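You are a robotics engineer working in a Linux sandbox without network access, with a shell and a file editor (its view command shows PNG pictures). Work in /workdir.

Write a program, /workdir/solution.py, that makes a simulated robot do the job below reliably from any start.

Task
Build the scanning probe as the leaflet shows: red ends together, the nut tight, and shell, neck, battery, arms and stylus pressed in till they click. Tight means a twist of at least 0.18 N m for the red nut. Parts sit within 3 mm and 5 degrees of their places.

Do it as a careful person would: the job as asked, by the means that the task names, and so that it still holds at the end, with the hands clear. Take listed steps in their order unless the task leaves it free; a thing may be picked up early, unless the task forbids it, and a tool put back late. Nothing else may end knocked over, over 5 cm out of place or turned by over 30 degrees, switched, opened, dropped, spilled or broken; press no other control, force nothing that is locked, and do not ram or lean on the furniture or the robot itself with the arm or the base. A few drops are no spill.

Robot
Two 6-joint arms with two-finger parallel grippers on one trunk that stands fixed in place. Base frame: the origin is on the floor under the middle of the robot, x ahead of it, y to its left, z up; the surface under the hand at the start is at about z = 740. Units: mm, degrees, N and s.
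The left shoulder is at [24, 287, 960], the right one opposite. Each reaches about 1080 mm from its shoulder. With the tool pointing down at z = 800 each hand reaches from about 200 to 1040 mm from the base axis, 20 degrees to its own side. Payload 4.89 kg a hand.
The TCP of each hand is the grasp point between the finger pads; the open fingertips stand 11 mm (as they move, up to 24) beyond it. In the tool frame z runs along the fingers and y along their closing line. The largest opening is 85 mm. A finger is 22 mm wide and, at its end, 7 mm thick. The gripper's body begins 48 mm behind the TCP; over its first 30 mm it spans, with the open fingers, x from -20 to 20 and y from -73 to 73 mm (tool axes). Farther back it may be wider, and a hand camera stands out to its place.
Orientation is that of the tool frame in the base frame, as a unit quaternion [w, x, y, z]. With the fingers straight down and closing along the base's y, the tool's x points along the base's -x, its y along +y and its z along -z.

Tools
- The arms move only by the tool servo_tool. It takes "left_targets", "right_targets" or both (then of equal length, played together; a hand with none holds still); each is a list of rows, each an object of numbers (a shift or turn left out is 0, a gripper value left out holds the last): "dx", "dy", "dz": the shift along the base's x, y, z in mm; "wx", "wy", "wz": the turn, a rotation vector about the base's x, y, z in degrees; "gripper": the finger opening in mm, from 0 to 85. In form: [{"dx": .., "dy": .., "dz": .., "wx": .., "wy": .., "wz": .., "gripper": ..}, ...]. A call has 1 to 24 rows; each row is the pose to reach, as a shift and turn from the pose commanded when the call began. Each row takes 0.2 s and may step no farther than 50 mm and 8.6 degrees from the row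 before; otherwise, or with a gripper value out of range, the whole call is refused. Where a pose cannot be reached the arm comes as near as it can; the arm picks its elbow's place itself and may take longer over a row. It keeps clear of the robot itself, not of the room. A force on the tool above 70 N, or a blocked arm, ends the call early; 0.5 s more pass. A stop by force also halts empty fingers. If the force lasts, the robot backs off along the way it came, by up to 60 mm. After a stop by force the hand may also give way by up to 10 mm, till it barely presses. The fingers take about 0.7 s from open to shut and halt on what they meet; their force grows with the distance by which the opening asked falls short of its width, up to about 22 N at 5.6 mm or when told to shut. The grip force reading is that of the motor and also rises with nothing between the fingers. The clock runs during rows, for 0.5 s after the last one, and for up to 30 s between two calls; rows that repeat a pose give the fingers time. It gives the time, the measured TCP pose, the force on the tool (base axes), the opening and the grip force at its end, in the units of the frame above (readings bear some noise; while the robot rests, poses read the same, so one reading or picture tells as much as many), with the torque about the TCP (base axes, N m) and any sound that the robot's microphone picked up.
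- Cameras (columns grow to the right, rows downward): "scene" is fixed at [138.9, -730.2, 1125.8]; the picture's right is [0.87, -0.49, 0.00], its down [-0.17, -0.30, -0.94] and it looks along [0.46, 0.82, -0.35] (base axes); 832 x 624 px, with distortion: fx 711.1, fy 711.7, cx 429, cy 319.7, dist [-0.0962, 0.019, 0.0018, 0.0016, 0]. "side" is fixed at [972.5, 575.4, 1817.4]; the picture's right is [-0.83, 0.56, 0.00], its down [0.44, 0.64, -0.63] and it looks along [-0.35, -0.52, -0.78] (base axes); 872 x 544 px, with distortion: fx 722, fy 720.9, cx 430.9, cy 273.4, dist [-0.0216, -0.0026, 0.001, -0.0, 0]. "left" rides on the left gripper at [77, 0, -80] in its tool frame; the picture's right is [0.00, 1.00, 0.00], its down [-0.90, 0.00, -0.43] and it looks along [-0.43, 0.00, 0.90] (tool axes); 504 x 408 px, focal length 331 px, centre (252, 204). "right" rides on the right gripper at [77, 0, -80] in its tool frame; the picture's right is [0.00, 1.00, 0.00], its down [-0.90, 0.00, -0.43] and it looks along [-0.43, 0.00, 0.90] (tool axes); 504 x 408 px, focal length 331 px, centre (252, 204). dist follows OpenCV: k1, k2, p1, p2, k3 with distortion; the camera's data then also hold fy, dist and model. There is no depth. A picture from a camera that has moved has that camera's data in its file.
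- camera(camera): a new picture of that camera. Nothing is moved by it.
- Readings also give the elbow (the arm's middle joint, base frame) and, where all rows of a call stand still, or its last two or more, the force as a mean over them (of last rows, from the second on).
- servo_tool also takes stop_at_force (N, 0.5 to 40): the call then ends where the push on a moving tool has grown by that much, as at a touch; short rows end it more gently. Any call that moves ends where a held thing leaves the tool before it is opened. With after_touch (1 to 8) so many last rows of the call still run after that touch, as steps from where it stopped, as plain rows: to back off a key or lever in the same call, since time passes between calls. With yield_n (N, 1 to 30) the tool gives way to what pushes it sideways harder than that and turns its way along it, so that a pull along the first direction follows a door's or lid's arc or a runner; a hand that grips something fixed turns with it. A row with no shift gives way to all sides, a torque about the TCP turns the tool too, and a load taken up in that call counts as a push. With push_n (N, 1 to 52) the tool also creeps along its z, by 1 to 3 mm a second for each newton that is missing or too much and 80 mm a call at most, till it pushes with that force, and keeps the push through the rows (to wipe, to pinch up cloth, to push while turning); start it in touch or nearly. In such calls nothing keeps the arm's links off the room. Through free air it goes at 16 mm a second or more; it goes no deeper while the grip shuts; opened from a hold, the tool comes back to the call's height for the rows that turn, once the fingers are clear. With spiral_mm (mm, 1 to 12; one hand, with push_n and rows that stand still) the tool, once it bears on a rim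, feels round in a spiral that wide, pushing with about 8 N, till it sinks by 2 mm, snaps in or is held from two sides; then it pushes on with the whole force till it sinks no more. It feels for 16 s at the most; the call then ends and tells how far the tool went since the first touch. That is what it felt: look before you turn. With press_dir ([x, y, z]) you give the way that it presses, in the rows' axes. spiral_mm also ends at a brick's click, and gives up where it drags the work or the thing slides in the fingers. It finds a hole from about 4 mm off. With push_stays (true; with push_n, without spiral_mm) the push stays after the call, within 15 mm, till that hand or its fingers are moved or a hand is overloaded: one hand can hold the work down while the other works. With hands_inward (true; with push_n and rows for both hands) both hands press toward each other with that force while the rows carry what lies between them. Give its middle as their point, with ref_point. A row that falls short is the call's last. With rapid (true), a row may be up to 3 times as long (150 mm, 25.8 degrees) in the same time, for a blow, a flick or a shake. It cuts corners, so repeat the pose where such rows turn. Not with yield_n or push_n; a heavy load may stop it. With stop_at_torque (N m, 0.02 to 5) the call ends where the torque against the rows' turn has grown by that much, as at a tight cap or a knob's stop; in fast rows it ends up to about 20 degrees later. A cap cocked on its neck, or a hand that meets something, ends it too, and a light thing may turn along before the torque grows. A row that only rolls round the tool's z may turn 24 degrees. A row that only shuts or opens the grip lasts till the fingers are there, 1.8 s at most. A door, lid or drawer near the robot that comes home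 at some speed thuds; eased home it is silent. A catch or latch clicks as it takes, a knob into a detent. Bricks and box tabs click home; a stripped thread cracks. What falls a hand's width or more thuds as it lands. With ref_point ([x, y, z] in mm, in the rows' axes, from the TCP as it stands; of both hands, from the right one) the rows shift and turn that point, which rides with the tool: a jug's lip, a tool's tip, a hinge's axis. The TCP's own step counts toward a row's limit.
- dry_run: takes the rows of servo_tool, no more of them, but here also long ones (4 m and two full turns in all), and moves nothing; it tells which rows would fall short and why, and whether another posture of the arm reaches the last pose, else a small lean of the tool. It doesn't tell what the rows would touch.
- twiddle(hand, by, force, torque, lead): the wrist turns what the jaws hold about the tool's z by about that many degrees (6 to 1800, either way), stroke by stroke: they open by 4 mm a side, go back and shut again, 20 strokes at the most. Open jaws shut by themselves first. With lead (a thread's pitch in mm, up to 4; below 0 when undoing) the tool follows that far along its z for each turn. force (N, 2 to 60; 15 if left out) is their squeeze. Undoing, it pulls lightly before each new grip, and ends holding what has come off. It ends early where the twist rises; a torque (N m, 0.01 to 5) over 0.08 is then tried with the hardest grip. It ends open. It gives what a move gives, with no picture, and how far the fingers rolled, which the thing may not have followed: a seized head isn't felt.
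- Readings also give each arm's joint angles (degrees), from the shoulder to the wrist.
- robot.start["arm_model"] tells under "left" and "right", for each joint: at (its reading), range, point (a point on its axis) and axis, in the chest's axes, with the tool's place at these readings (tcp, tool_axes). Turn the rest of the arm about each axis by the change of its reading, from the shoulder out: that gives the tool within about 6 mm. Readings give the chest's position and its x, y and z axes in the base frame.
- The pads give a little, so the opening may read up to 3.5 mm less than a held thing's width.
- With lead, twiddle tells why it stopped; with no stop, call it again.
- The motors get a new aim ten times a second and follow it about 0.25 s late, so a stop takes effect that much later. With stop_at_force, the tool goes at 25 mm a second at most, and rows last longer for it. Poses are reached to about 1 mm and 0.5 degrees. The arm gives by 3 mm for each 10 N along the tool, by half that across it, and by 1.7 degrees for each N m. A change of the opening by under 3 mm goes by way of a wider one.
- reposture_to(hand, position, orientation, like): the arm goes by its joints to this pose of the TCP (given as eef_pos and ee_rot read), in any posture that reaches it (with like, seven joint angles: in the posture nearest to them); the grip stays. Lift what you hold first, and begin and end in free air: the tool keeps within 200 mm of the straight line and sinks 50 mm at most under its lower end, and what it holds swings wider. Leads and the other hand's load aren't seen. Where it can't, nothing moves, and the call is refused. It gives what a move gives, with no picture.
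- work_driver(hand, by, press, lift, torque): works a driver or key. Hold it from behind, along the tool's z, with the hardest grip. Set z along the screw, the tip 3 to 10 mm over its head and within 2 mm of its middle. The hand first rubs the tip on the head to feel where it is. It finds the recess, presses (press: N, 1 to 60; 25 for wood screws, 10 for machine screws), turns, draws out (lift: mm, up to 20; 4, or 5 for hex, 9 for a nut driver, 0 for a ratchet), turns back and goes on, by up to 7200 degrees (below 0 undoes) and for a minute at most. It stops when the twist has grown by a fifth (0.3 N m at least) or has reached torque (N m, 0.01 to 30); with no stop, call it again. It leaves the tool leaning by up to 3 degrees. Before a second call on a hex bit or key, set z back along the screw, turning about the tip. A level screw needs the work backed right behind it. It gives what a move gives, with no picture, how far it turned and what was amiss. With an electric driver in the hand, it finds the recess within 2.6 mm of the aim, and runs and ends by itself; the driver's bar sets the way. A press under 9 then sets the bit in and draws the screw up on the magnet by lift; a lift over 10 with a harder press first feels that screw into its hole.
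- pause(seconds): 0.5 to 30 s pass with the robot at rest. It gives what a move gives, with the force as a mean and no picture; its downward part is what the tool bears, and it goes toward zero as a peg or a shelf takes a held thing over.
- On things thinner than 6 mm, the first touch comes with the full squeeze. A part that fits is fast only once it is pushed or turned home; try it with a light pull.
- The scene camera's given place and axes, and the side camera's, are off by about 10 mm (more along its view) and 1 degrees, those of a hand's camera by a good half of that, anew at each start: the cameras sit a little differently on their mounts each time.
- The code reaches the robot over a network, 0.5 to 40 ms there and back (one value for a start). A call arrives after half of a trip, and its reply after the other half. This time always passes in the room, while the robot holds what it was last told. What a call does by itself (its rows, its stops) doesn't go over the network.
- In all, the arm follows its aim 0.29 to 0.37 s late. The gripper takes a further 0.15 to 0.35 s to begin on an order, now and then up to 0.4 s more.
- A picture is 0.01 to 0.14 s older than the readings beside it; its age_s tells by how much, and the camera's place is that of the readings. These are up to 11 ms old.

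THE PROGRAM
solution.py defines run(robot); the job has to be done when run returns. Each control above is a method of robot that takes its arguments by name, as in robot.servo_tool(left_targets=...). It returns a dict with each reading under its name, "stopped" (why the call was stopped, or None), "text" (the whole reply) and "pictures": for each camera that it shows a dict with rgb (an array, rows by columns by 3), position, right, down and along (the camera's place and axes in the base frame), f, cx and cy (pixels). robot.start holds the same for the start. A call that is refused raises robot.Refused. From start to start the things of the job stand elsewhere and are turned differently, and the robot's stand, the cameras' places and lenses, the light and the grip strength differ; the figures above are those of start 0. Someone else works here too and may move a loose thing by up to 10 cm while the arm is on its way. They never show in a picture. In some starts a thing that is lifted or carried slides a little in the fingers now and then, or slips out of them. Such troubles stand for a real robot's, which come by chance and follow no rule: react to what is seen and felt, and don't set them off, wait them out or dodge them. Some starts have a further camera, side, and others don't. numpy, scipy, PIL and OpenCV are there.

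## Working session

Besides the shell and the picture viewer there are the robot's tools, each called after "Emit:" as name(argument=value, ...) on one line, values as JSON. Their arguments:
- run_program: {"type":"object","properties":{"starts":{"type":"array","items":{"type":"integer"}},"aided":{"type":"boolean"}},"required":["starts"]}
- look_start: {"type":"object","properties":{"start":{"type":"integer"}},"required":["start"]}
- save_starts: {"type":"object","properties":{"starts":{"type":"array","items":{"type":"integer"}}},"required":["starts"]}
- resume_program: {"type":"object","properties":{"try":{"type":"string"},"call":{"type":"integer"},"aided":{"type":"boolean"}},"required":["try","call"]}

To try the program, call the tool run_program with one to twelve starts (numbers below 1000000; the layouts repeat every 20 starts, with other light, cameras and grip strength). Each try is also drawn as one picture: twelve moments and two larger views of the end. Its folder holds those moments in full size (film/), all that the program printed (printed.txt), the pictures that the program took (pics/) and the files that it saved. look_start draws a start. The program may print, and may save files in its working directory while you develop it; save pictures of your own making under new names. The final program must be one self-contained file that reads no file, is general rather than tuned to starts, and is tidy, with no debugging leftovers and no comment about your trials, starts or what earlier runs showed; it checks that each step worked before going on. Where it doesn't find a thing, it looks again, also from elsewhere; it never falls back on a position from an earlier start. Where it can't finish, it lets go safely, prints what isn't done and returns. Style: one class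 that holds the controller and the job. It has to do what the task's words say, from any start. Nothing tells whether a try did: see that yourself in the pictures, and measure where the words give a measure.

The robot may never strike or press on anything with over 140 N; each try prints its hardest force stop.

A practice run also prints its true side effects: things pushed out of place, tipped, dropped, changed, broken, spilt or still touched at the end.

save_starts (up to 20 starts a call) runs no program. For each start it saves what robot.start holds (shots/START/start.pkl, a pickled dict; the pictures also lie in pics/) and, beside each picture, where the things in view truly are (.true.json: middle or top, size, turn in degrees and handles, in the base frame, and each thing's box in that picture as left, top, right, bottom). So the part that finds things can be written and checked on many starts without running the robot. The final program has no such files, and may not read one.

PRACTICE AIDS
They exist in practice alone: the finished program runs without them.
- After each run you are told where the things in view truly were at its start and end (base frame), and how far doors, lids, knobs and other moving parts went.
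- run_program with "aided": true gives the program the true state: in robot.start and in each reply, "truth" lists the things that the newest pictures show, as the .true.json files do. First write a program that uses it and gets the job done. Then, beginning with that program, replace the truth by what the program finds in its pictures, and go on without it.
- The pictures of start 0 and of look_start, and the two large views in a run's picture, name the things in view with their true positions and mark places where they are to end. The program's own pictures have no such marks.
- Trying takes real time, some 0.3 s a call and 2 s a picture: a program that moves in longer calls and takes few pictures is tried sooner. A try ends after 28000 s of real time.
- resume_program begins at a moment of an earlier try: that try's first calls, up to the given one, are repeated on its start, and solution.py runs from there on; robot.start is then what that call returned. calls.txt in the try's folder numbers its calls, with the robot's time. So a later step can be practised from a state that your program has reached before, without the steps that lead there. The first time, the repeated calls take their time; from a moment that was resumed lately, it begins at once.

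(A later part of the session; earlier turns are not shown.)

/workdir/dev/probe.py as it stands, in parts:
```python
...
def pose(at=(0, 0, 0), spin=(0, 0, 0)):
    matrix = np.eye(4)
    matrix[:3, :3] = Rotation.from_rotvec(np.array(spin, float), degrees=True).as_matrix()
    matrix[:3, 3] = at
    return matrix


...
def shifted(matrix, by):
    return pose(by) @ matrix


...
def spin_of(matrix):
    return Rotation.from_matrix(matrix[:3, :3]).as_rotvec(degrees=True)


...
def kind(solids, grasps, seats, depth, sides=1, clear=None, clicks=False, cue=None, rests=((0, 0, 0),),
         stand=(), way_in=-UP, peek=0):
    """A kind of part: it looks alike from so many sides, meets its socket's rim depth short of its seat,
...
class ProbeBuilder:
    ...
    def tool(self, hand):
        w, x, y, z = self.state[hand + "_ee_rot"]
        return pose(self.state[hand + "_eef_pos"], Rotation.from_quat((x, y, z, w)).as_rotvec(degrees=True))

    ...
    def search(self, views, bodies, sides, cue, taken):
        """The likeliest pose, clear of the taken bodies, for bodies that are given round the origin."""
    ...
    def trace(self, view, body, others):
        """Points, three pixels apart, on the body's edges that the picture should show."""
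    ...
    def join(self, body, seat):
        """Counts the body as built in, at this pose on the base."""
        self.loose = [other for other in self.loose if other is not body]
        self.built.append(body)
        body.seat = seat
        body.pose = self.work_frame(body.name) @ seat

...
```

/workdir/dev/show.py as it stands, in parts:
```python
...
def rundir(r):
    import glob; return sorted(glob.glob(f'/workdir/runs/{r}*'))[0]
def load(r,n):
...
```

View /tmp/m.png

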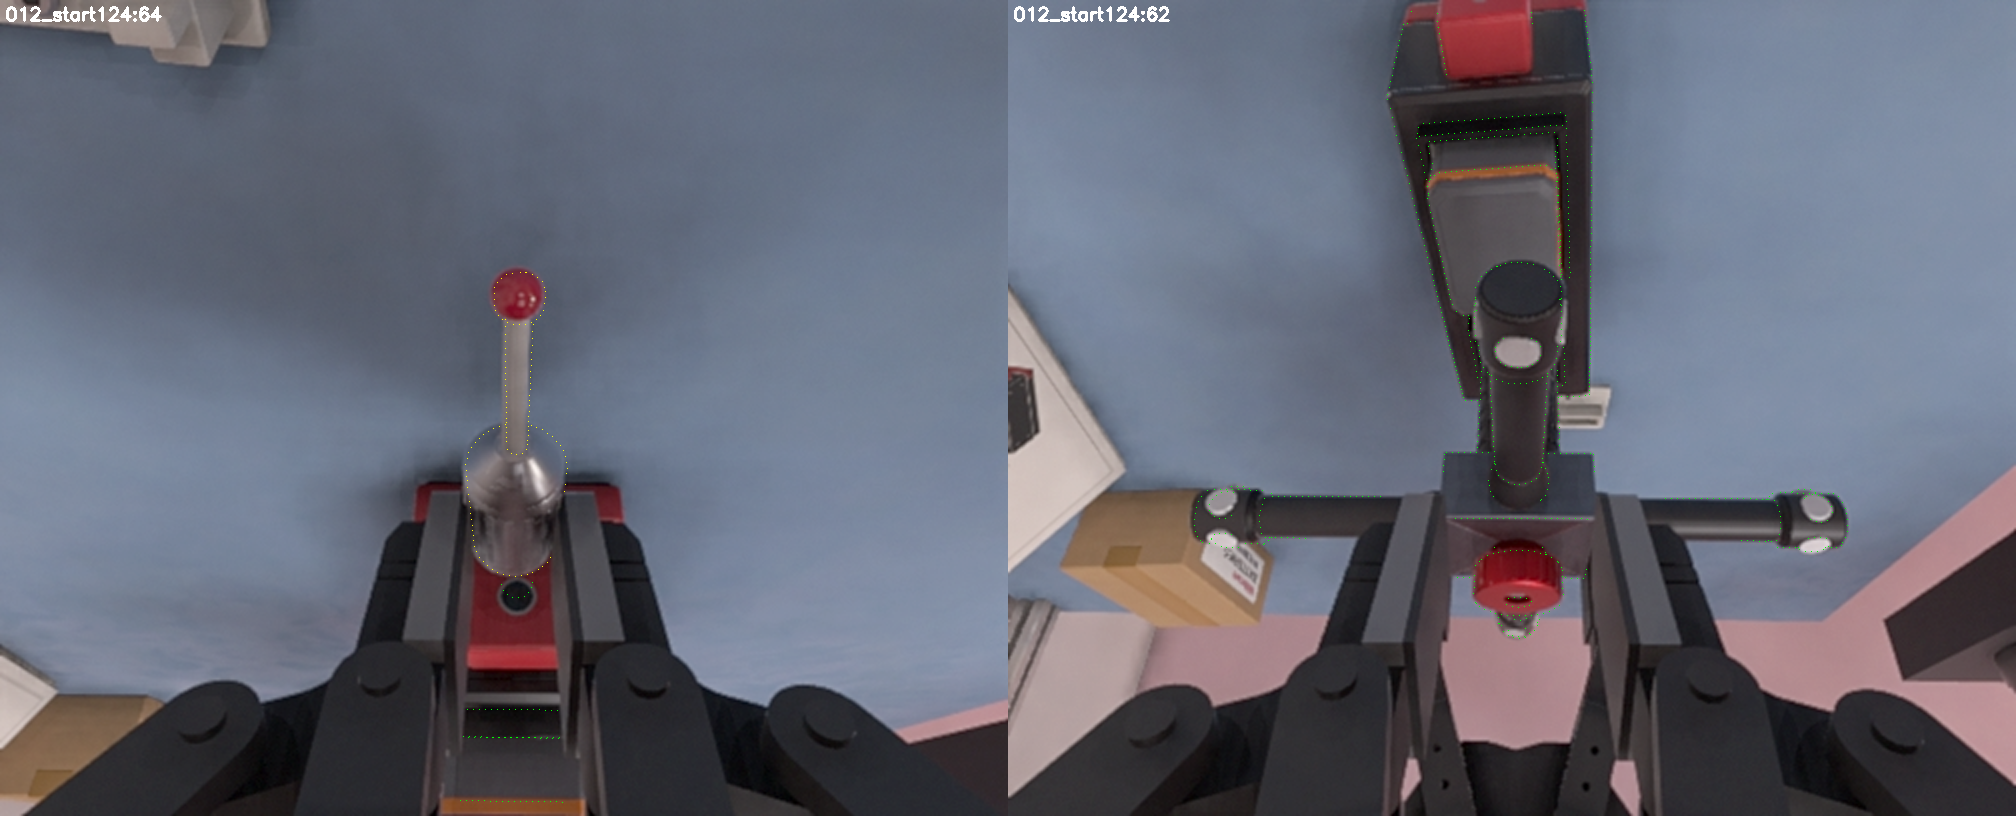

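```bash
cd /workdir; for r in 125 126; do tail -32 runs/012_start$r/log.txt | grep -v "^  \(File\|  \)" | cut -c1-260 | head -22; echo; done; awk '/install camera/{f=1} f' runs/012_start127/log.txt | grep -v "^  \(File\|  \)"| cut -c1-220; cd dev; K=2 python3 show.py /tmp/m.png 012_start127:23 012_start127:24
```

```text
  93.1      . l  [457.2 181.3 796.9] [  0.1  -0.1 -61.3] n4 g70 err [-0.3  0.8 -0.4] 0.1 F [-0.2 -0.1  0.3] T [0.01, -0.02, 0.02] w 70.5 
  95.6      . l  [457.  180.4 762.4] [  0.1  -0.1 -61.3] n9 gNone err [-0.5 -0.1 -0.1] 0.1 F [-0.1 -0.2 -0.2] T [0.0, -0.04, 0.0] w 70.5 {'stop_at_force': 8}
  97.6      . l  [457.1 180.6 762.6] [  0.1  -0.2 -61.3] n1 g0 err [-0.4  0.1  0.1] 0.2 F [-0.2  0.5  0.5] T [0.17, 0.22, 0.03] w 56.3 
  99.3      . l  [457.5 181.3 777.2] [  0.1  -0.1 -61.3] n5 gNone err [ 0.   0.8 -0.3] 0.1 F [-0.2  0.2 -4. ] T [0.01, -0.03, -0.01] w 56.3 {'stop_at_force': 15}
  99.3     < take True
 100.8    . l  [457.5 181.4 782.6] [  0.1  -0.1 -61.3] n4 gNone err [ 0.   0.9 -0.4] 0.1 F [ 0.1  0.6 -3.7] T [0.02, -0.01, 0.0] w 56.3 
 104.6    . l  [460.2 140.3 783.1] [   0.    -0.2 -119.9] n11 gNone err [0.1 0.1 0.1] 0.1 F [-0.6 -0.4  0. ] T [0.07, 0.02, 0.03] w 40.7  stopped in row 11 (left hand): the held thing left the tool; the commanded pose is now the measured one
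 104.6    ! set_base RuntimeError('the left hand was stopped: stopped in row 11 (left hand): the held thing left the tool; the commanded pose is now the measured one')
 104.6   ! build RuntimeError('the left hand was stopped: stopped in row 11 (left hand): the held thing left the tool; the commanded pose is now the measured one')
 104.6  Traceback (most recent call last):
RuntimeError: the left hand was stopped: stopped in row 11 (left hand): the held thing left the tool; the commanded pose is now the measured one


 265.5      . l  [743.  172.7 793.5] [ -0.    0.3 -65.4] n4 g48 err [-0.2 -0.6 -0.4] 0.4 F [ 0.5  0.4 -0.2] T [-0.03, 0.0, 0.02] w 48.3 
 267.6      . l  [743.3 173.8 772.6] [ -0.    0.3 -65.4] n7 gNone err [ 0.1  0.5 -0.3] 0.4 F [-0.  -0.2 -0.1] T [-0.02, -0.02, 0.01] w 48.3 {'stop_at_force': 8}
 269.8      . l  [743.2 173.8 772.7] [ -0.    0.3 -65.4] n1 g0 err [-0.   0.5 -0.2] 0.4 F [0.  0.1 0.3] T [0.0, 0.0, 0.0] w 33.8 
 271.5      . l  [742.9 174.  787.9] [ -0.    0.3 -65.4] n5 gNone err [-0.3  0.7  0. ] 0.4 F [-0.2  0.  -0.8] T [-0.02, 0.0, 0.0] w 33.8 {'stop_at_force': 15}
 271.5     < take True
 273.6    . l  [743.  175.  953.3] [ -0.    0.3 -65.4] n7 gNone err [-0.2  1.7  0.5] 0.4 F [0.  0.5 0. ] T [0.04, 0.02, 0.01] w 33.8 
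 276.2    . l  [595.  206.3 951.2] [ -0.    0.1 -10.8] n16 gNone err [114.  -26.1  -1.6] 40.7 F [ 1.6 -1.  -1.2] T [0.03, 0.14, -0.03] w 0.0  heard: thud stopped in row 11 (left hand): the held thing left the tool; the commanded pose is now the measured one
 276.2    ! install RuntimeError('the left hand was stopped: stopped in row 11 (left hand): the held thing left the tool; the commanded pose is now the measured one')
 276.2   ! build RuntimeError('the left hand was stopped: stopped in row 11 (left hand): the held thing left the tool; the commanded pose is now the measured one')
 276.2  Traceback (most recent call last):
RuntimeError: the left hand was stopped: stopped in row 11 (left hand): the held thing left the tool; the commanded pose is now the measured one


 173.1   > install camera
 173.1    > pick_up camera
 173.1     plan camera left 33.1 [468.8 191.3 740. ] y-25.2 [440.1 -33.6 761.3] y-90.1
 175.6     . l  [469.  191.9 824.2] [ -0.2  -0.2 -25.4] n8 g85 err [0.2 0.6 0.3] 0.3 F [-0.1  0.3  0.9] T [0.03, -0.02, -0.02] w 85.5 
 177.1     . l  [468.7 191.8 811.1] [ -0.1  -0.1 -25.3] n4 g85 err [-0.1  0.5  0.7] 0.2 F [ 0.9 -1.3 -0.3] T [0.0, -0.02, -0.02] w 85.5 
 177.1     LOOK 23 left
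 177.1     refind 23 camera 0.68 [468.7 191.1 740. ] y-22.9 d [-0.  -0.2  0. ] [ 0.  -0.   2.3]
 177.1     > take left camera
 179.3      . l  [468.6 190.5 797.2] [ -0.1  -0.  -22.7] n4 g44 err [-0.1 -0.6 -0.2] 0.2 F [0.4 0.8 0.5] T [-0.01, -0.01, -0.02] w 43.7 
 181.3      . l  [468.8 191.4 775.1] [ -0.1  -0.  -22.7] n7 gNone err [ 0.1  0.3 -0.1] 0.2 F [ 0.1 -0.1 -0.1] T [0.03, 0.0, 0.01] w 43.7 {'stop_at_force': 8}
 183.4      . l  [468.8 191.4 775.2] [ -0.2  -0.  -22.7] n1 g0 err [ 0.1  0.3 -0. ] 0.3 F [-0.1 -0.2  0.1] T [-0.01, -0.01, 0.01] w 30.1 
 185.0      . l  [468.7 191.2 789.8] [ -0.1  -0.  -22.7] n5 gNone err [-0.   0.1 -0.4] 0.2 F [-0.  -0.4 -0.6] T [0.02, 0.01, -0.01] w 30.1 {'stop_at_force': 15}
 185.0     < take True
 186.6    . l  [468.9 191.  849.3] [ -0.1   0.1 -22.7] n5 gNone err [ 0.2 -0.1  0.4] 0.2 F [-0.7  1.  -0.5] T [0.03, 0.0, 0.02] w 30.1 
 189.7    . l  [439.9 -34.2 847.6] [  0.   -0.  -90.2] n12 gNone err [-0.2 -0.6 -1.3] 0.1 F [ 0.1 -0.4 -1.2] T [-0.01, 0.01, -0.06] w 30.1 
 191.1    . l  [440.  -34.1 818.5] [  0.   -0.  -90.2] n4 gNone err [-0.1 -0.5  0. ] 0.1 F [ 0.1 -0.1  0.7] T [-0.01, 0.0, 0.0] w 30.1 
 191.1    > find_work left
 191.1     LOOK 24 left
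 191.1     > check_grip camera
 191.1      fit 24 camera 1 0.40 [440.4 -32.4 782.9] y-89.8 d [-2.3 -0.4 -0.2] [-0.1  0.8  0.3]
 191.1     < check_grip 0.4
 191.1     fit 24 base 3 0.75 [440.    9.4 740.1] y-90.4 d [-1.  -0.2  0. ] [-0.  -0.  -0.2]
 191.1    > feel_in left 7
 192.9     . l  [439.8 -33.6 807.1] [  0.2  -0.6 -90.6] n5 gNone err [-0.3  0.8  1. ] 0.2 F [-0.2  1.5  1.5] T [0.05, 0.0, 0.01] w 30.1 {'stop_at_force': 10}
 194.1     . l  [440.2 -33.3 806.8] [  0.2  -0.6 -90.6] n4 gNone err [0.1 1.1 6.7] 0.2 F [-0.8  1.5 -0.6] T [0.05, -0.02, 0.02] w 30.1 {'stop_at_force': 12} stopped in row 3 (left hand): the force on the tool changed by 
 195.3     . l  [440.9 -33.4 807. ] [  0.2  -0.6 -90.6] n3 gNone err [-0.2  1.1  0.9] 0.2 F [-0.8  1.6  0.6] T [0.03, 0.01, 0.0] w 30.1 {'stop_at_force': 10}
 196.5     . l  [440.8 -33.3 806.9] [  0.2  -0.6 -90.6] n4 gNone err [-0.3  1.2  6.8] 0.2 F [0.3 0.5 0.5] T [0.01, 0.01, 0.01] w 30.1 {'stop_at_force': 12} stopped in row 3 (left hand): the force on the tool changed by a
 197.7     . l  [440.7 -33.4 806.9] [  0.3  -0.5 -90.6] n3 gNone err [0.1 1.9 0.8] 0.5 F [0.2 3.1 2.4] T [0.03, -0.06, 0.03] w 30.1 {'stop_at_force': 10}
 199.0     . l  [440.7 -33.2 806.8] [  0.2  -0.6 -90.6] n4 gNone err [0.1 2.1 6.7] 0.2 F [-2.   6.3 14.8] T [0.02, -0.04, 0.07] w 30.1 {'stop_at_force': 12} stopped in row 4 (left hand): the force on the tool changed by 
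 200.3     . l  [440.7 -33.2 806.7] [  0.2  -0.6 -90.6] n3 gNone err [1.1 2.1 0.6] 0.2 F [-0.3  0.8  2.2] T [0.02, -0.01, 0.02] w 30.1 {'stop_at_force': 10}
 201.5     . l  [440.6 -33.1 806.6] [  0.2  -0.6 -90.6] n4 gNone err [1.  2.2 6.5] 0.2 F [-1.7  6.2 15.5] T [0.05, -0.03, 0.01] w 30.1 {'stop_at_force': 12} stopped in row 4 (left hand): the force on the tool changed by 
 202.8     . l  [440.3 -32.5 806.4] [  0.2  -0.6 -90.6] n3 gNone err [1.2 1.9 0.3] 0.2 F [-1.5 -0.7  1.2] T [0.03, -0.04, 0.02] w 30.1 {'stop_at_force': 10}
 204.2     . l  [440.1 -32.1 800.4] [  0.2  -0.6 -90.6] n4 gNone err [1.  2.3 0.3] 0.2 F [-0.4  0.5  0.6] T [0.03, 0.03, -0.01] w 30.1 {'stop_at_force': 12}
 204.2    > press left False
 205.6     . l  [440.2 -32.2 800.3] [  0.1  -0.4 -90.6] n4 gNone err [1.  2.1 5.3] 0.5 F [-1.8  1.2 11.8] T [0.23, 0.12, 0.03] w 30.1 {'stop_at_force': 12}
 206.8     . l  [440.3 -32.1 800.3] [  0.2  -0.5 -90.6] n3 gNone err [1.1 1.9 6.3] 0.4 F [-3.4 -0.3 14.8] T [0.18, 0.18, 0.06] w 30.1 {'stop_at_force': 14.5}
 208.1     . l  [440.3 -32.4 800. ] [  0.1  -0.4 -90.6] n3 gNone err [1.3 1.6 7. ] 0.5 F [-2.7  1.4 16.5] T [0.3, 0.15, 0.07] w 30.1 {'stop_at_force': 17}
 209.3     . l  [440.3 -32.5 799.5] [  0.2  -0.7 -90.6] n3 gNone err [1.5 1.2 7.7] 0.2 F [-2.3 -0.6 18.6] T [0.12, 0.18, 0.07] w 30.1 {'stop_at_force': 20}
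 210.6     . l  [440.3 -32.5 799.5] [  0.2  -0.7 -90.6] n3 gNone err [1.6 1.2 8.9] 0.2 F [-2.8 -0.2 20.9] T [0.13, 0.16, 0.06] w 30.1 {'stop_at_force': 23}
 211.6     . l  [439.7 -31.8 800. ] [  0.2  -0.7 -90.6] n2 gNone err [1.3 1.8 1.5] 0.2 F [ 1.7 -1.3  3. ] T [-0.01, -0.01, 0.01] w 30.1 
 211.6    < press False
 211.6    ! install RuntimeError("the camera doesn't go home")
 211.6   ! build RuntimeError("the camera doesn't go home")
 211.6  Traceback (most recent call last):
RuntimeError: the camera doesn't go home
```

View /tmp/m.png

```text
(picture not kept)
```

```bash
cd /workdir
cd dev; cat > t_grip.py <<'E'
from show import *
import re,glob
np.set_printoptions(precision=1,suppress=True,linewidth=200)
for r in sys.argv[1:]:
  for line in open(rundir(r)+'/log.txt'):
    m=re.search(r'LOOK (\d+)',line)
    if not m: continue
    b,v=load(r,int(m[1])); o=b.held[v.hand]
    if not o: continue
    res=[]
    for dz in (0,3,6,9):
      for tilt in (0,):
        o.pose=v.tool@pose((0,0,dz),(0,tilt,0))@o.grip
        s=b.fit([v],[o],(1.5,0.2,1.5,0.2,2,0.5),v.tool,reaches=(6,3,2)); d=inv(v.tool)@o.pose@inv(o.grip)
        res.append(f"{s:.2f} {d[0,3]:5.1f}{d[2,3]:5.1f}{spin_of(d)[1]:5.1f}")
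    print(r[-3:],m[1],f"{o.name:8}",' | '.join(res))
E
python3 t_grip.py 012_start127 012_start124 012_start126 011_start122 011_start123
```

```text
127 18 laser    0.76   0.2 -0.5  0.8 | 0.72   1.0 -0.6 -0.8 | 0.18  -0.6  5.7 -1.6 | 0.13  -0.5  8.9 -0.3
127 21 board    0.46   0.1 -0.7  0.0 | 0.43   0.9  2.6  0.6 | 0.38   1.1  5.6  0.8 | 0.32   1.2  8.7  0.9
127 24 camera   0.40   2.0 -0.0  0.9 | 0.72   1.1  2.7 -0.9 | 0.70   0.9  3.0 -0.8 | 0.20   0.2  8.3  0.3
124 18 laser    0.72   0.3 -0.1  0.4 | 0.79   1.3 -0.5 -1.4 | 0.22   0.0  6.2 -0.6 | 0.12   0.4  9.3  0.1
124 21 board    0.46  -0.3  0.1 -0.1 | 0.40  -1.1  2.8 -0.9 | 0.35   0.1  6.1  0.1 | 0.34   0.2  9.2  0.2
124 24 camera   0.92   0.5 -0.5 -0.3 | 0.78  -0.0  0.1  0.1 | 0.26   0.7  6.1 -2.0 | 0.22   0.4  8.5 -0.4
124 27 shell    0.63   0.2  0.3  0.4 | 0.58  -0.3  2.6  0.4 | 0.36   0.3  4.0 -0.2 | 0.23  -0.2 11.5  0.1
124 30 neck     0.58  -0.9 -0.0  0.4 | 0.46  -1.1  3.0 -0.2 | 0.42  -0.2  6.6 -1.5 | 0.29   0.4  9.9 -0.8
124 33 battery  0.89  -0.2 -0.5  0.3 | 0.88  -0.2 -0.4  0.2 | 0.14  -0.4  4.4  0.1 | 0.18  -0.2  9.0  0.1
124 36 hub      0.73   0.6 -0.6 -0.7 | 0.73   0.5 -0.5 -0.7 | 0.20   1.3  4.4 -3.3 | 0.23   0.1  9.0  2.8
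124 39 nut      0.75  -0.5  0.4 -0.7 | 0.63  -0.9  1.2 -1.3 | 0.03   0.3  6.1  0.2 | 0.13  -0.3  9.7  0.7
124 46 arm      0.63  -0.2  0.4 -1.3 | 0.34  -0.6  2.5 -2.0 | 0.35  -0.2  6.1  0.2 | 0.30   0.2  7.7 -1.4
124 51 arm      0.61   0.0  0.3 -1.1 | 0.40  -0.3  2.3 -1.7 | 0.30  -0.2  5.8  0.8 | 0.29  -0.2  7.5 -0.7
124 56 arm      0.64  -0.0  0.1 -0.8 | 0.44  -0.9  2.8 -2.7 | 0.31   0.5  5.7  0.2 | 0.37  -0.0  8.6 -2.1
124 61 arm      0.55   0.5 -1.0 -0.4 | 0.33  -1.2  3.6 -0.5 | 0.29   0.5  5.2  0.3 | 0.31   0.3  8.4 -2.2
124 64 stylus   0.76   0.2 -0.3 -0.6 | 0.72  -0.4  0.8 -1.3 | 0.42  -0.8  5.2  1.3 | 0.22  -0.3  8.7  1.2
126 18 laser    0.73   0.0  0.0  0.1 | 0.79   0.6  0.1 -1.5 | 0.16  -0.4  5.7 -0.0 | 0.23   0.1  9.1 -0.0
126 21 board    0.67  -0.5 -0.1 -0.4 | 0.45   0.0  3.1  0.1 | 0.52  -0.4  5.9 -0.3 | 0.43   0.4  9.2  0.4
126 24 camera   0.88   0.3 -0.1 -0.5 | 0.85   0.1  0.2 -0.5 | 0.26  -1.0  5.9 -1.5 | 0.38  -0.6  8.5  0.7
126 27 shell    0.46  -0.6  0.0 -1.1 | 0.41  -0.6  1.7 -1.2 | 0.35  -0.3  5.2 -1.8 | 0.41  -0.4  8.4 -0.4
126 30 neck     0.65  -0.2  0.2 -0.1 | 0.52  -0.8  2.0 -0.2 | 0.43   0.1  5.8 -0.0 | 0.42   0.7  9.2 -0.4
122 18 laser    0.68   0.3 -0.6 -1.7 | 0.56  -1.5  2.0  0.0 | 0.12   0.1  6.2  0.2 | 0.16   0.9  9.5  0.9
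122 21 board    0.58  -0.7  0.2 -0.3 | 0.41  -0.9  3.2 -0.6 | 0.33  -0.9  6.1 -0.6 | 0.23  -0.6  9.3 -0.5
122 24 camera   0.82  -0.1 -0.3  0.2 | 0.33  -0.4  2.5  1.2 | 0.29   1.2  5.5  3.0 | 0.32   0.6  7.4  2.2
122 27 shell    0.42  -0.4  0.1  0.4 | 0.44  -0.4  2.9 -0.0 | 0.30  -0.2  4.3 -0.7 | 0.21  -0.1  8.5 -1.6
122 30 neck     0.73  -0.2 -0.5  0.1 | 0.56  -0.8  1.4 -0.3 | 0.37   0.2  6.2 -1.7 | 0.33   0.2  8.8 -0.1
122 35 battery  0.78  -0.9 -0.7  0.5 | 0.78  -0.9 -0.5  0.2 | 0.15   0.4  4.4  0.8 | 0.31   1.7  9.5  0.7
122 38 hub      0.84  -0.2 -0.6 -0.1 | 0.26  -0.1  0.9 -0.1 | 0.16   1.0  4.8 -0.6 | 0.22  -0.1  8.0  2.2
122 41 nut      0.85  -0.4  0.0 -0.8 | 0.79  -0.7  0.7 -1.4 | 0.10   0.2  6.2  0.1 | 0.17   0.4  9.0  0.2
122 48 arm      0.59   0.3 -0.4 -0.4 | 0.52  -0.0  1.1 -1.3 | 0.31  -0.1  5.3  1.2 | 0.33   0.4  6.8 -0.5
123 18 laser    0.52   0.6  0.0 -1.3 | 0.44  -0.5  1.6 -0.9 | 0.13  -0.2  5.7 -0.1 | 0.08   0.4  9.1  0.5
123 21 board    0.39  -0.7  0.1 -0.3 | 0.41  -1.4  2.6 -1.1 | 0.35  -0.7  5.8 -0.7 | 0.39  -0.6  8.8 -0.7
123 24 camera   0.70  -1.3  0.6  0.3 | 0.27  -1.5  4.2 -0.9 | 0.18   0.1  6.4 -0.4 | 0.17  -0.5  8.6  0.2
123 27 shell    0.43   1.3  0.1  0.7 | 0.44   0.9  1.9  1.0 | 0.33   1.5  3.4 -0.4 | 0.20   0.5  7.8  1.0
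123 31 neck     0.52  -1.5  1.5  1.1 | 0.42  -2.2  4.1  0.4 | 0.30   0.3  7.4 -3.0 | 0.27  -0.7  9.6  0.9
```

```bash
cd /workdir/dev; cat > t_seat.py <<'E'
from show import *
import re,glob
np.set_printoptions(precision=1,suppress=True,linewidth=200)
for r in sys.argv[1:]:
  last=0
  for line in open(rundir(r)+'/log.txt'):
    m=re.search(r'LOOK (\d+)',line)
    if not m: continue
    b,v=load(r,int(m[1]))
    if len(b.built)==last: continue
    last=len(b.built); o=b.built[-1]
    if last==1: continue
    rest=b.built[:-1]; trunk=[x for x in rest if x.name not in('hub','nut','arm')]
    p0=trunk[0].pose
    st=b.fit([v],trunk,ON_TABLE,others=[x for x in b.built if not any(x is t for t in trunk)],reaches=(8,4,2))
    if o.name!='arm': o.pose=trunk[0].pose@inv(p0)@o.pose
    p=o.pose; res=[]; way=p[:3,:3]@o.kind.way_in
    for dz in (0,3,6,-3):
        o.pose=shifted(p,-way*dz)
        s=b.fit([v],[o],(.6,.6,.6,1,1,1.5),others=rest,reaches=(3,2)); d=inv(p)@o.pose
        res.append(f"{s:.2f} {d[:3,3]}")
    print(r[-3:],m[1],f"{o.name:8} trunk {st:.2f}",len(b.trace(v,o,rest).points),' | '.join(res))
E
python3 t_seat.py 012_start124 012_start126 011_start122 011_start123 011_start121 011_start120
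```

```text
124 19 laser    trunk 0.73 61 0.77 [-0.2 -0.  -0.2] | 0.46 [-0.1  0.   3. ] | 0.25 [-0.2  0.1  5.9] | 0.61 [ 0.2 -0.  -2.9]
124 22 board    trunk 0.71 50 0.73 [ 0.2 -0.2 -0.1] | 0.69 [ 0.2 -0.   3. ] | 0.61 [ 0.1 -0.   6. ] | 0.73 [ 0.2 -0.  -3. ]
124 25 camera   trunk 0.80 98 0.83 [-0.4 -0.2 -0.5] | 0.37 [-0.3 -0.   2.8] | 0.37 [0.2 0.2 6.2] | 0.86 [ 0.5 -0.3 -2.6]
124 28 shell    trunk 0.00 826 0.67 [ 0.1 -0.2 -0.4] | 0.46 [-0.6 -0.2  1.9] | 0.28 [-0.7  0.1  6. ] | 0.55 [ 0.   0.4 -2.2]
124 31 neck     trunk 0.79 95 0.67 [-0.1 -0.1 -0.1] | 0.53 [-0.2 -0.1  3. ] | 0.45 [ 0.1 -0.1  6. ] | 0.65 [ 0.1 -0.2 -2.8]
124 34 battery  trunk 0.65 155 0.94 [-0. -0. -0.] | 0.72 [ 0.3 -0.   2.1] | 0.41 [-0.4  0.5  5.8] | 0.80 [ 0.2 -0.  -1.8]
124 37 hub      trunk 0.80 183 0.88 [-0.4 -0.4  0.6] | 0.72 [-1.  -0.3  2.4] | 0.27 [0.1 0.2 5.9] | 0.55 [ 0.5  0.1 -2.7]
124 40 nut      trunk 0.55 70 0.83 [-0.8 -0.4 -0.3] | 0.32 [ 0.4 -0.2  3.1] | 0.27 [-0.2 -0.3  6. ] | 0.75 [ 0.1 -0.5 -2.7]
124 47 arm      trunk 0.77 124 0.62 [-0.2  0.3 -0.1] | 0.53 [-2.8  0.4  0.2] | 0.40 [-5.9  0.3  0.1] | 0.42 [ 3.   0.3 -0.1]
124 52 arm      trunk 0.80 125 0.48 [-0.  -0.2  0.2] | 0.48 [-2.8 -0.5  0.2] | 0.40 [-5.9 -0.5  0.1] | 0.35 [ 2.9 -0.3 -0.1]
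124 57 arm      trunk 0.73 124 0.49 [ 0.1 -0.1  0.3] | 0.44 [-2.9  0.1  0.4] | 0.37 [-5.9  0.2  0. ] | 0.42 [ 3.   0.3 -0. ]
124 62 arm      trunk 0.73 125 0.52 [-0.1 -0.4  0.1] | 0.44 [-2.9  0.1  0.3] | 0.36 [-6.  -0.4  0.1] | 0.37 [ 2.9  0.2 -0. ]
126 19 laser    trunk 0.73 54 0.80 [-0.2 -0.2 -0.2] | 0.47 [-0.1 -0.2  2.9] | 0.36 [-0.4 -0.3  5.9] | 0.56 [ 0.4 -0.2 -2.7]
126 22 board    trunk 0.73 67 0.76 [-0.1 -0.1 -0.1] | 0.63 [-0.2 -0.   3. ] | 0.64 [-0.2  0.   6. ] | 0.73 [-0.1  0.  -3. ]
126 25 camera   trunk 0.85 89 0.63 [-0.2 -0.3 -0.2] | 0.37 [-0.3  0.3  2.9] | 0.57 [0.2 0.4 6.3] | 0.61 [ 0.7 -0.2 -2.5]
126 28 shell    trunk 0.23 723 0.33 [ 0.5  0.2 -0.4] | 0.24 [0.3 0.2 2.7] | 0.22 [0.4 0.  6.4] | 0.39 [-0.1  0.3 -2.5]
126 31 neck     trunk 0.69 90 0.70 [ 0.1  0.  -0. ] | 0.50 [-0.3 -0.   2.9] | 0.46 [ 0.4 -0.1  6.1] | 0.71 [ 0.2 -0.  -2.9]
122 19 laser    trunk 0.72 57 0.77 [-0.3 -0.  -0.3] | 0.45 [-0.1 -0.1  2.9] | 0.38 [-0.7 -0.1  5.7] | 0.70 [ 0.4 -0.1 -2.7]
122 22 board    trunk 0.75 54 0.70 [0.3 0.1 0.1] | 0.71 [ 0.4 -0.   3. ] | 0.62 [ 0.3 -0.   6. ] | 0.64 [ 0.3 -0.  -3. ]
122 25 camera   trunk 0.75 95 0.69 [-0.2  0.1 -0.2] | 0.53 [-0.7 -0.   2.5] | 0.29 [-0.   0.1  6. ] | 0.62 [ 0.7  0.1 -2.5]
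122 28 shell    trunk 0.64 674 0.56 [-0.1 -0.4 -0.9] | 0.43 [-0.9 -0.3  3. ] | 0.36 [-0.3 -0.2  5.7] | 0.59 [ 0.5 -0.  -3.6]
122 31 neck     trunk 0.77 121 0.69 [-0.1 -0.3 -0. ] | 0.61 [-0.3 -0.3  2.9] | 0.43 [-0.1 -0.   6. ] | 0.62 [ 0.1 -0.3 -2.7]
122 36 battery  trunk 0.76 149 0.94 [0.1 0.  0. ] | 0.75 [ 0.3 -0.1  2.3] | 0.52 [-0.7  0.3  5.7] | 0.81 [ 0.5  0.  -1.8]
122 39 hub      trunk 0.82 175 0.91 [-0.3 -0.2  0.7] | 0.92 [-1.  -0.2  1.9] | 0.27 [-0.   0.2  5.7] | 0.55 [ 0.6  0.3 -2.5]
122 42 nut      trunk 0.83 53 0.15 [ 0.1 -0.2  0. ] | 0.59 [ 1.3 -0.1  3.7] | 0.87 [ 0.5 -0.2  6.4] | 0.14 [-0.  -0.2 -3. ]
123 19 laser    trunk 0.67 55 0.68 [-0.1  0.  -0.2] | 0.38 [ 0.1 -0.   3. ] | 0.35 [-0.5 -0.1  5.7] | 0.55 [ 0.4 -0.  -2.8]
123 22 board    trunk 0.71 50 0.70 [ 0.2 -0.2 -0.1] | 0.52 [-0.  -0.1  2.9] | 0.51 [-0.1 -0.   6. ] | 0.70 [ 0.2  0.  -3. ]
123 25 camera   trunk 0.83 92 0.72 [-0.6 -0.3 -0.5] | 0.44 [-0.4 -0.3  2.7] | 0.26 [-0.2 -0.2  5.8] | 0.72 [ 0.3 -0.2 -2.8]
123 28 shell    trunk 0.37 675 0.42 [-0.4  0.2 -0.4] | 0.28 [-0.2  0.1  3. ] | 0.22 [-0.4  0.1  6.1] | 0.31 [-0.2  0.2 -3.1]
121 19 laser    trunk 0.71 55 0.71 [-0.   0.1 -0.1] | 0.45 [ 0.1 -0.   3. ] | 0.38 [-0.5 -0.   5.8] | 0.57 [ 0.3 -0.  -2.8]
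121 22 board    trunk 0.77 50 0.60 [ 0.3 -0.2 -0.1] | 0.55 [ 0.3 -0.1  3. ] | 0.57 [ 0.2 -0.1  6. ] | 0.63 [ 0.3  0.  -3. ]
121 27 camera   trunk 0.75 96 0.86 [-0.1 -0.1 -0.2] | 0.37 [-0.3 -0.1  2.7] | 0.39 [ 0.1 -0.1  5.9] | 0.88 [ 0.8 -0.2 -2.2]
121 30 shell    trunk 0.23 733 0.61 [-0.4 -0.5 -0.3] | 0.47 [ 0.4 -0.3  3.4] | 0.37 [ 0.3 -0.2  6.7] | 0.46 [ 0.5  0.2 -3.2]
121 33 neck     trunk 0.77 116 0.70 [-0.3 -0.2 -0.1] | 0.54 [-0.3 -0.3  2.9] | 0.44 [-0.  -0.3  6. ] | 0.52 [ 0.1 -0.3 -2.9]
121 36 battery  trunk 0.80 145 0.93 [-0.1 -0.1  0.4] | 0.75 [0.3 0.1 2.5] | 0.48 [-0.7 -0.1  5.7] | 0.63 [ 0.5 -0.1 -1.8]
121 39 hub      trunk 0.84 170 0.92 [-0.6 -0.6  0.7] | 0.59 [-0.5 -0.4  2.5] | 0.27 [-0.   0.2  5.8] | 0.59 [ 0.4 -0.2 -2.8]
121 42 nut      trunk 0.76 51 0.14 [0.2 0.2 0. ] | 0.23 [ 0.7 -0.   3.3] | 0.84 [ 0.5 -0.1  6.3] | 0.10 [ 0.  0. -3.]
120 19 laser    trunk 0.65 57 0.81 [ 0.   0.2 -0.1] | 0.53 [0.2 0.1 3.1] | 0.51 [-0.4  0.2  5.7] | 0.54 [ 0.4  0.1 -2.8]
120 22 board    trunk 0.79 55 0.79 [0.4 0.1 0. ] | 0.75 [0.3 0.  3. ] | 0.73 [0.2 0.  6. ] | 0.70 [ 0.4  0.  -3. ]
120 25 camera   trunk 0.87 96 0.72 [0.1 0.3 0. ] | 0.59 [-0.8  0.1  2.4] | 0.36 [ 0.4 -0.1  6.4] | 0.56 [ 0.9  0.1 -2.5]
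120 28 shell    trunk 0.00 805 0.64 [ 0.2  0.3 -0.3] | 0.48 [-0.5  0.   1.6] | 0.31 [-0.6 -0.2  5.9] | 0.58 [-0.2 -0.1 -1.9]
120 31 neck     trunk 0.69 125 0.72 [ 0.2  0.1 -0.1] | 0.60 [-0.4  0.2  2.9] | 0.48 [ 0.4 -0.1  6.2] | 0.61 [ 0.1 -0.1 -2.7]
120 34 battery  trunk 0.83 153 0.94 [ 0.1 -0.  -0.1] | 0.60 [0.2 0.  2.2] | 0.60 [-0.7 -0.4  5.3] | 0.80 [ 0.3 -0.1 -2.1]
120 37 hub      trunk 0.77 191 0.88 [-0.1 -0.4  0.4] | 0.70 [-0.4 -0.4  2. ] | 0.24 [0.3 0.1 5.9] | 0.53 [ 0.6  0.1 -2.5]
120 40 nut      trunk 0.55 55 0.12 [ 0.4 -0.2  0.1] | 0.45 [ 0.4 -1.   3.2] | 0.26 [-0.2 -0.3  5.8] | 0.17 [ 0.1  0.1 -3. ]
```

```bash
cd /workdir; grep -n -B4 -A3 "pop" runs/011_start122/log.txt | cut -c1-220 | head -30; grep -n "snap" runs/011_start122/log.txt | cut -c1-220
```

```text
430- 340.1     . l  [410.  175.5 840.7] [-0.1 -0.1 89.5] n2 gNone err [-0.1 -0.2 -0.3] 0.5 F [ 0.3 -0.8 -0.4] T [-0.03, -0.02, 0.0] w 34.0 
431- 341.1     . l  [410.  175.5 840.5] [ 0.3 -0.5 90. ] n2 gNone err [-0.1 -0.2 -0.5] 0.4 F [ 0.1  0.7 -0.8] T [-0.03, 0.01, -0.01] w 34.0 
432- 342.5     . l  [410.  175.8 835. ] [-0.1 -0.9 89.5] n4 gNone err [-0.1  0.1 -0. ] 0.5 F [ 0.   0.8 -0.4] T [0.05, 0.04, -0.01] w 34.0 {'stop_at_force': 12}
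433- 342.5    > press left 13
434: 343.9     . l  [410.2 175.6 832.6] [-0.1 -0.7 89.5] n5 gNone err [ 0.2 -0.2  5.2] 0.2 F [-1.1  0.8  0.2] T [-0.12, -0.02, 0.04] w 34.0 {'stop_at_force': 17} heard: snap, pop
435- 345.4     . l  [410.3 175.6 832.5] [-0.1 -0.7 89.5] n4 gNone err [ 0.3 -0.   4.8] 0.0 F [-3.3  2.1 13.7] T [-0.04, 0.08, 0.01] w 34.0 {'stop_at_force': 17}
436- 346.4     . l  [410.1 175.5 832.6] [-0.2 -0.7 89.5] n2 gNone err [-0.2 -0.1 -5.3] 0.2 F [2.1 2.  0.8] T [-0.09, -0.07, 0.02] w 34.0 
437- 346.4    < press -0.0
--
582- 651.2   > install arm
583- 651.2    > pick_up arm
584- 651.2     plan arm right 20.7 [697.1 -54.6 763.4] y0.1 [444.7 200.2 874.6] y91.4
585- 653.2     . l  [443.8 233.  915.8] [  0.2   0.6 -89.9] n4 gNone err [ 0.7  0.  -0.8] 0.7 F [ 0.1 -0.1 -9. ] T [0.07, -0.23, 0.0] w 46.1 
586: 656.8     . l  [ 419.8  480.4 1021.3] [-0.3  0.  -0. ] n15 g85 err [-0.2  0.4  1.3] 0.3 F [ 0.  -0.5 -0.1] T [-0.02, 0.02, 0.02] w 84.9  heard: pop
587- 660.6     . r  [641.3 -56.6 814.4] [ -0.  -29.8   0.1] n16 g85 err [-0.7 -1.9  2. ] 0.2 F [0.3 0.3 0.7] T [-0.01, 0.0, -0.01] w 85.4 
588- 660.6     LOOK 47 right
589- 660.6     refind 47 arm 0.47 [697.  -55.  763.4] y-0.0 d [-0.2 -0.5  0. ] [-0.   0.  -0.1]
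341: 262.6     . l  [410.4 210.2 790.2] [ -0.4  -0.1 -89.6] n5 gNone err [-0.3 -0.1  5.2] 0.1 F [-5.9 -1.3 13.9] T [0.14, -0.02, 0.0] w 56.0 {'stop_at_force': 17} heard: snap
383: 298.5     . l  [410.1 243.3 858.3] [-0.  -0.7  0.2] n6 gNone err [ 0.4 -0.2  4.6] 0.3 F [-1.5 -1.9 13.5] T [0.02, 0.08, 0.02] w 27.9 {'stop_at_force': 17} heard: snap
434: 343.9     . l  [410.2 175.6 832.6] [-0.1 -0.7 89.5] n5 gNone err [ 0.2 -0.2  5.2] 0.2 F [-1.1  0.8  0.2] T [-0.12, -0.02, 0.04] w 34.0 {'stop_at_force': 17} heard: snap, pop
545: 445.6     . r  [409.6 161.2 792.1] [ -0.2 -35.1  90.4] n1 g0 err [0.1 0.3 0.2] 0.0 F [0.1 0.4 0.2] T [0.04, 0.01, 0.03] w 55.9  heard: snap
```

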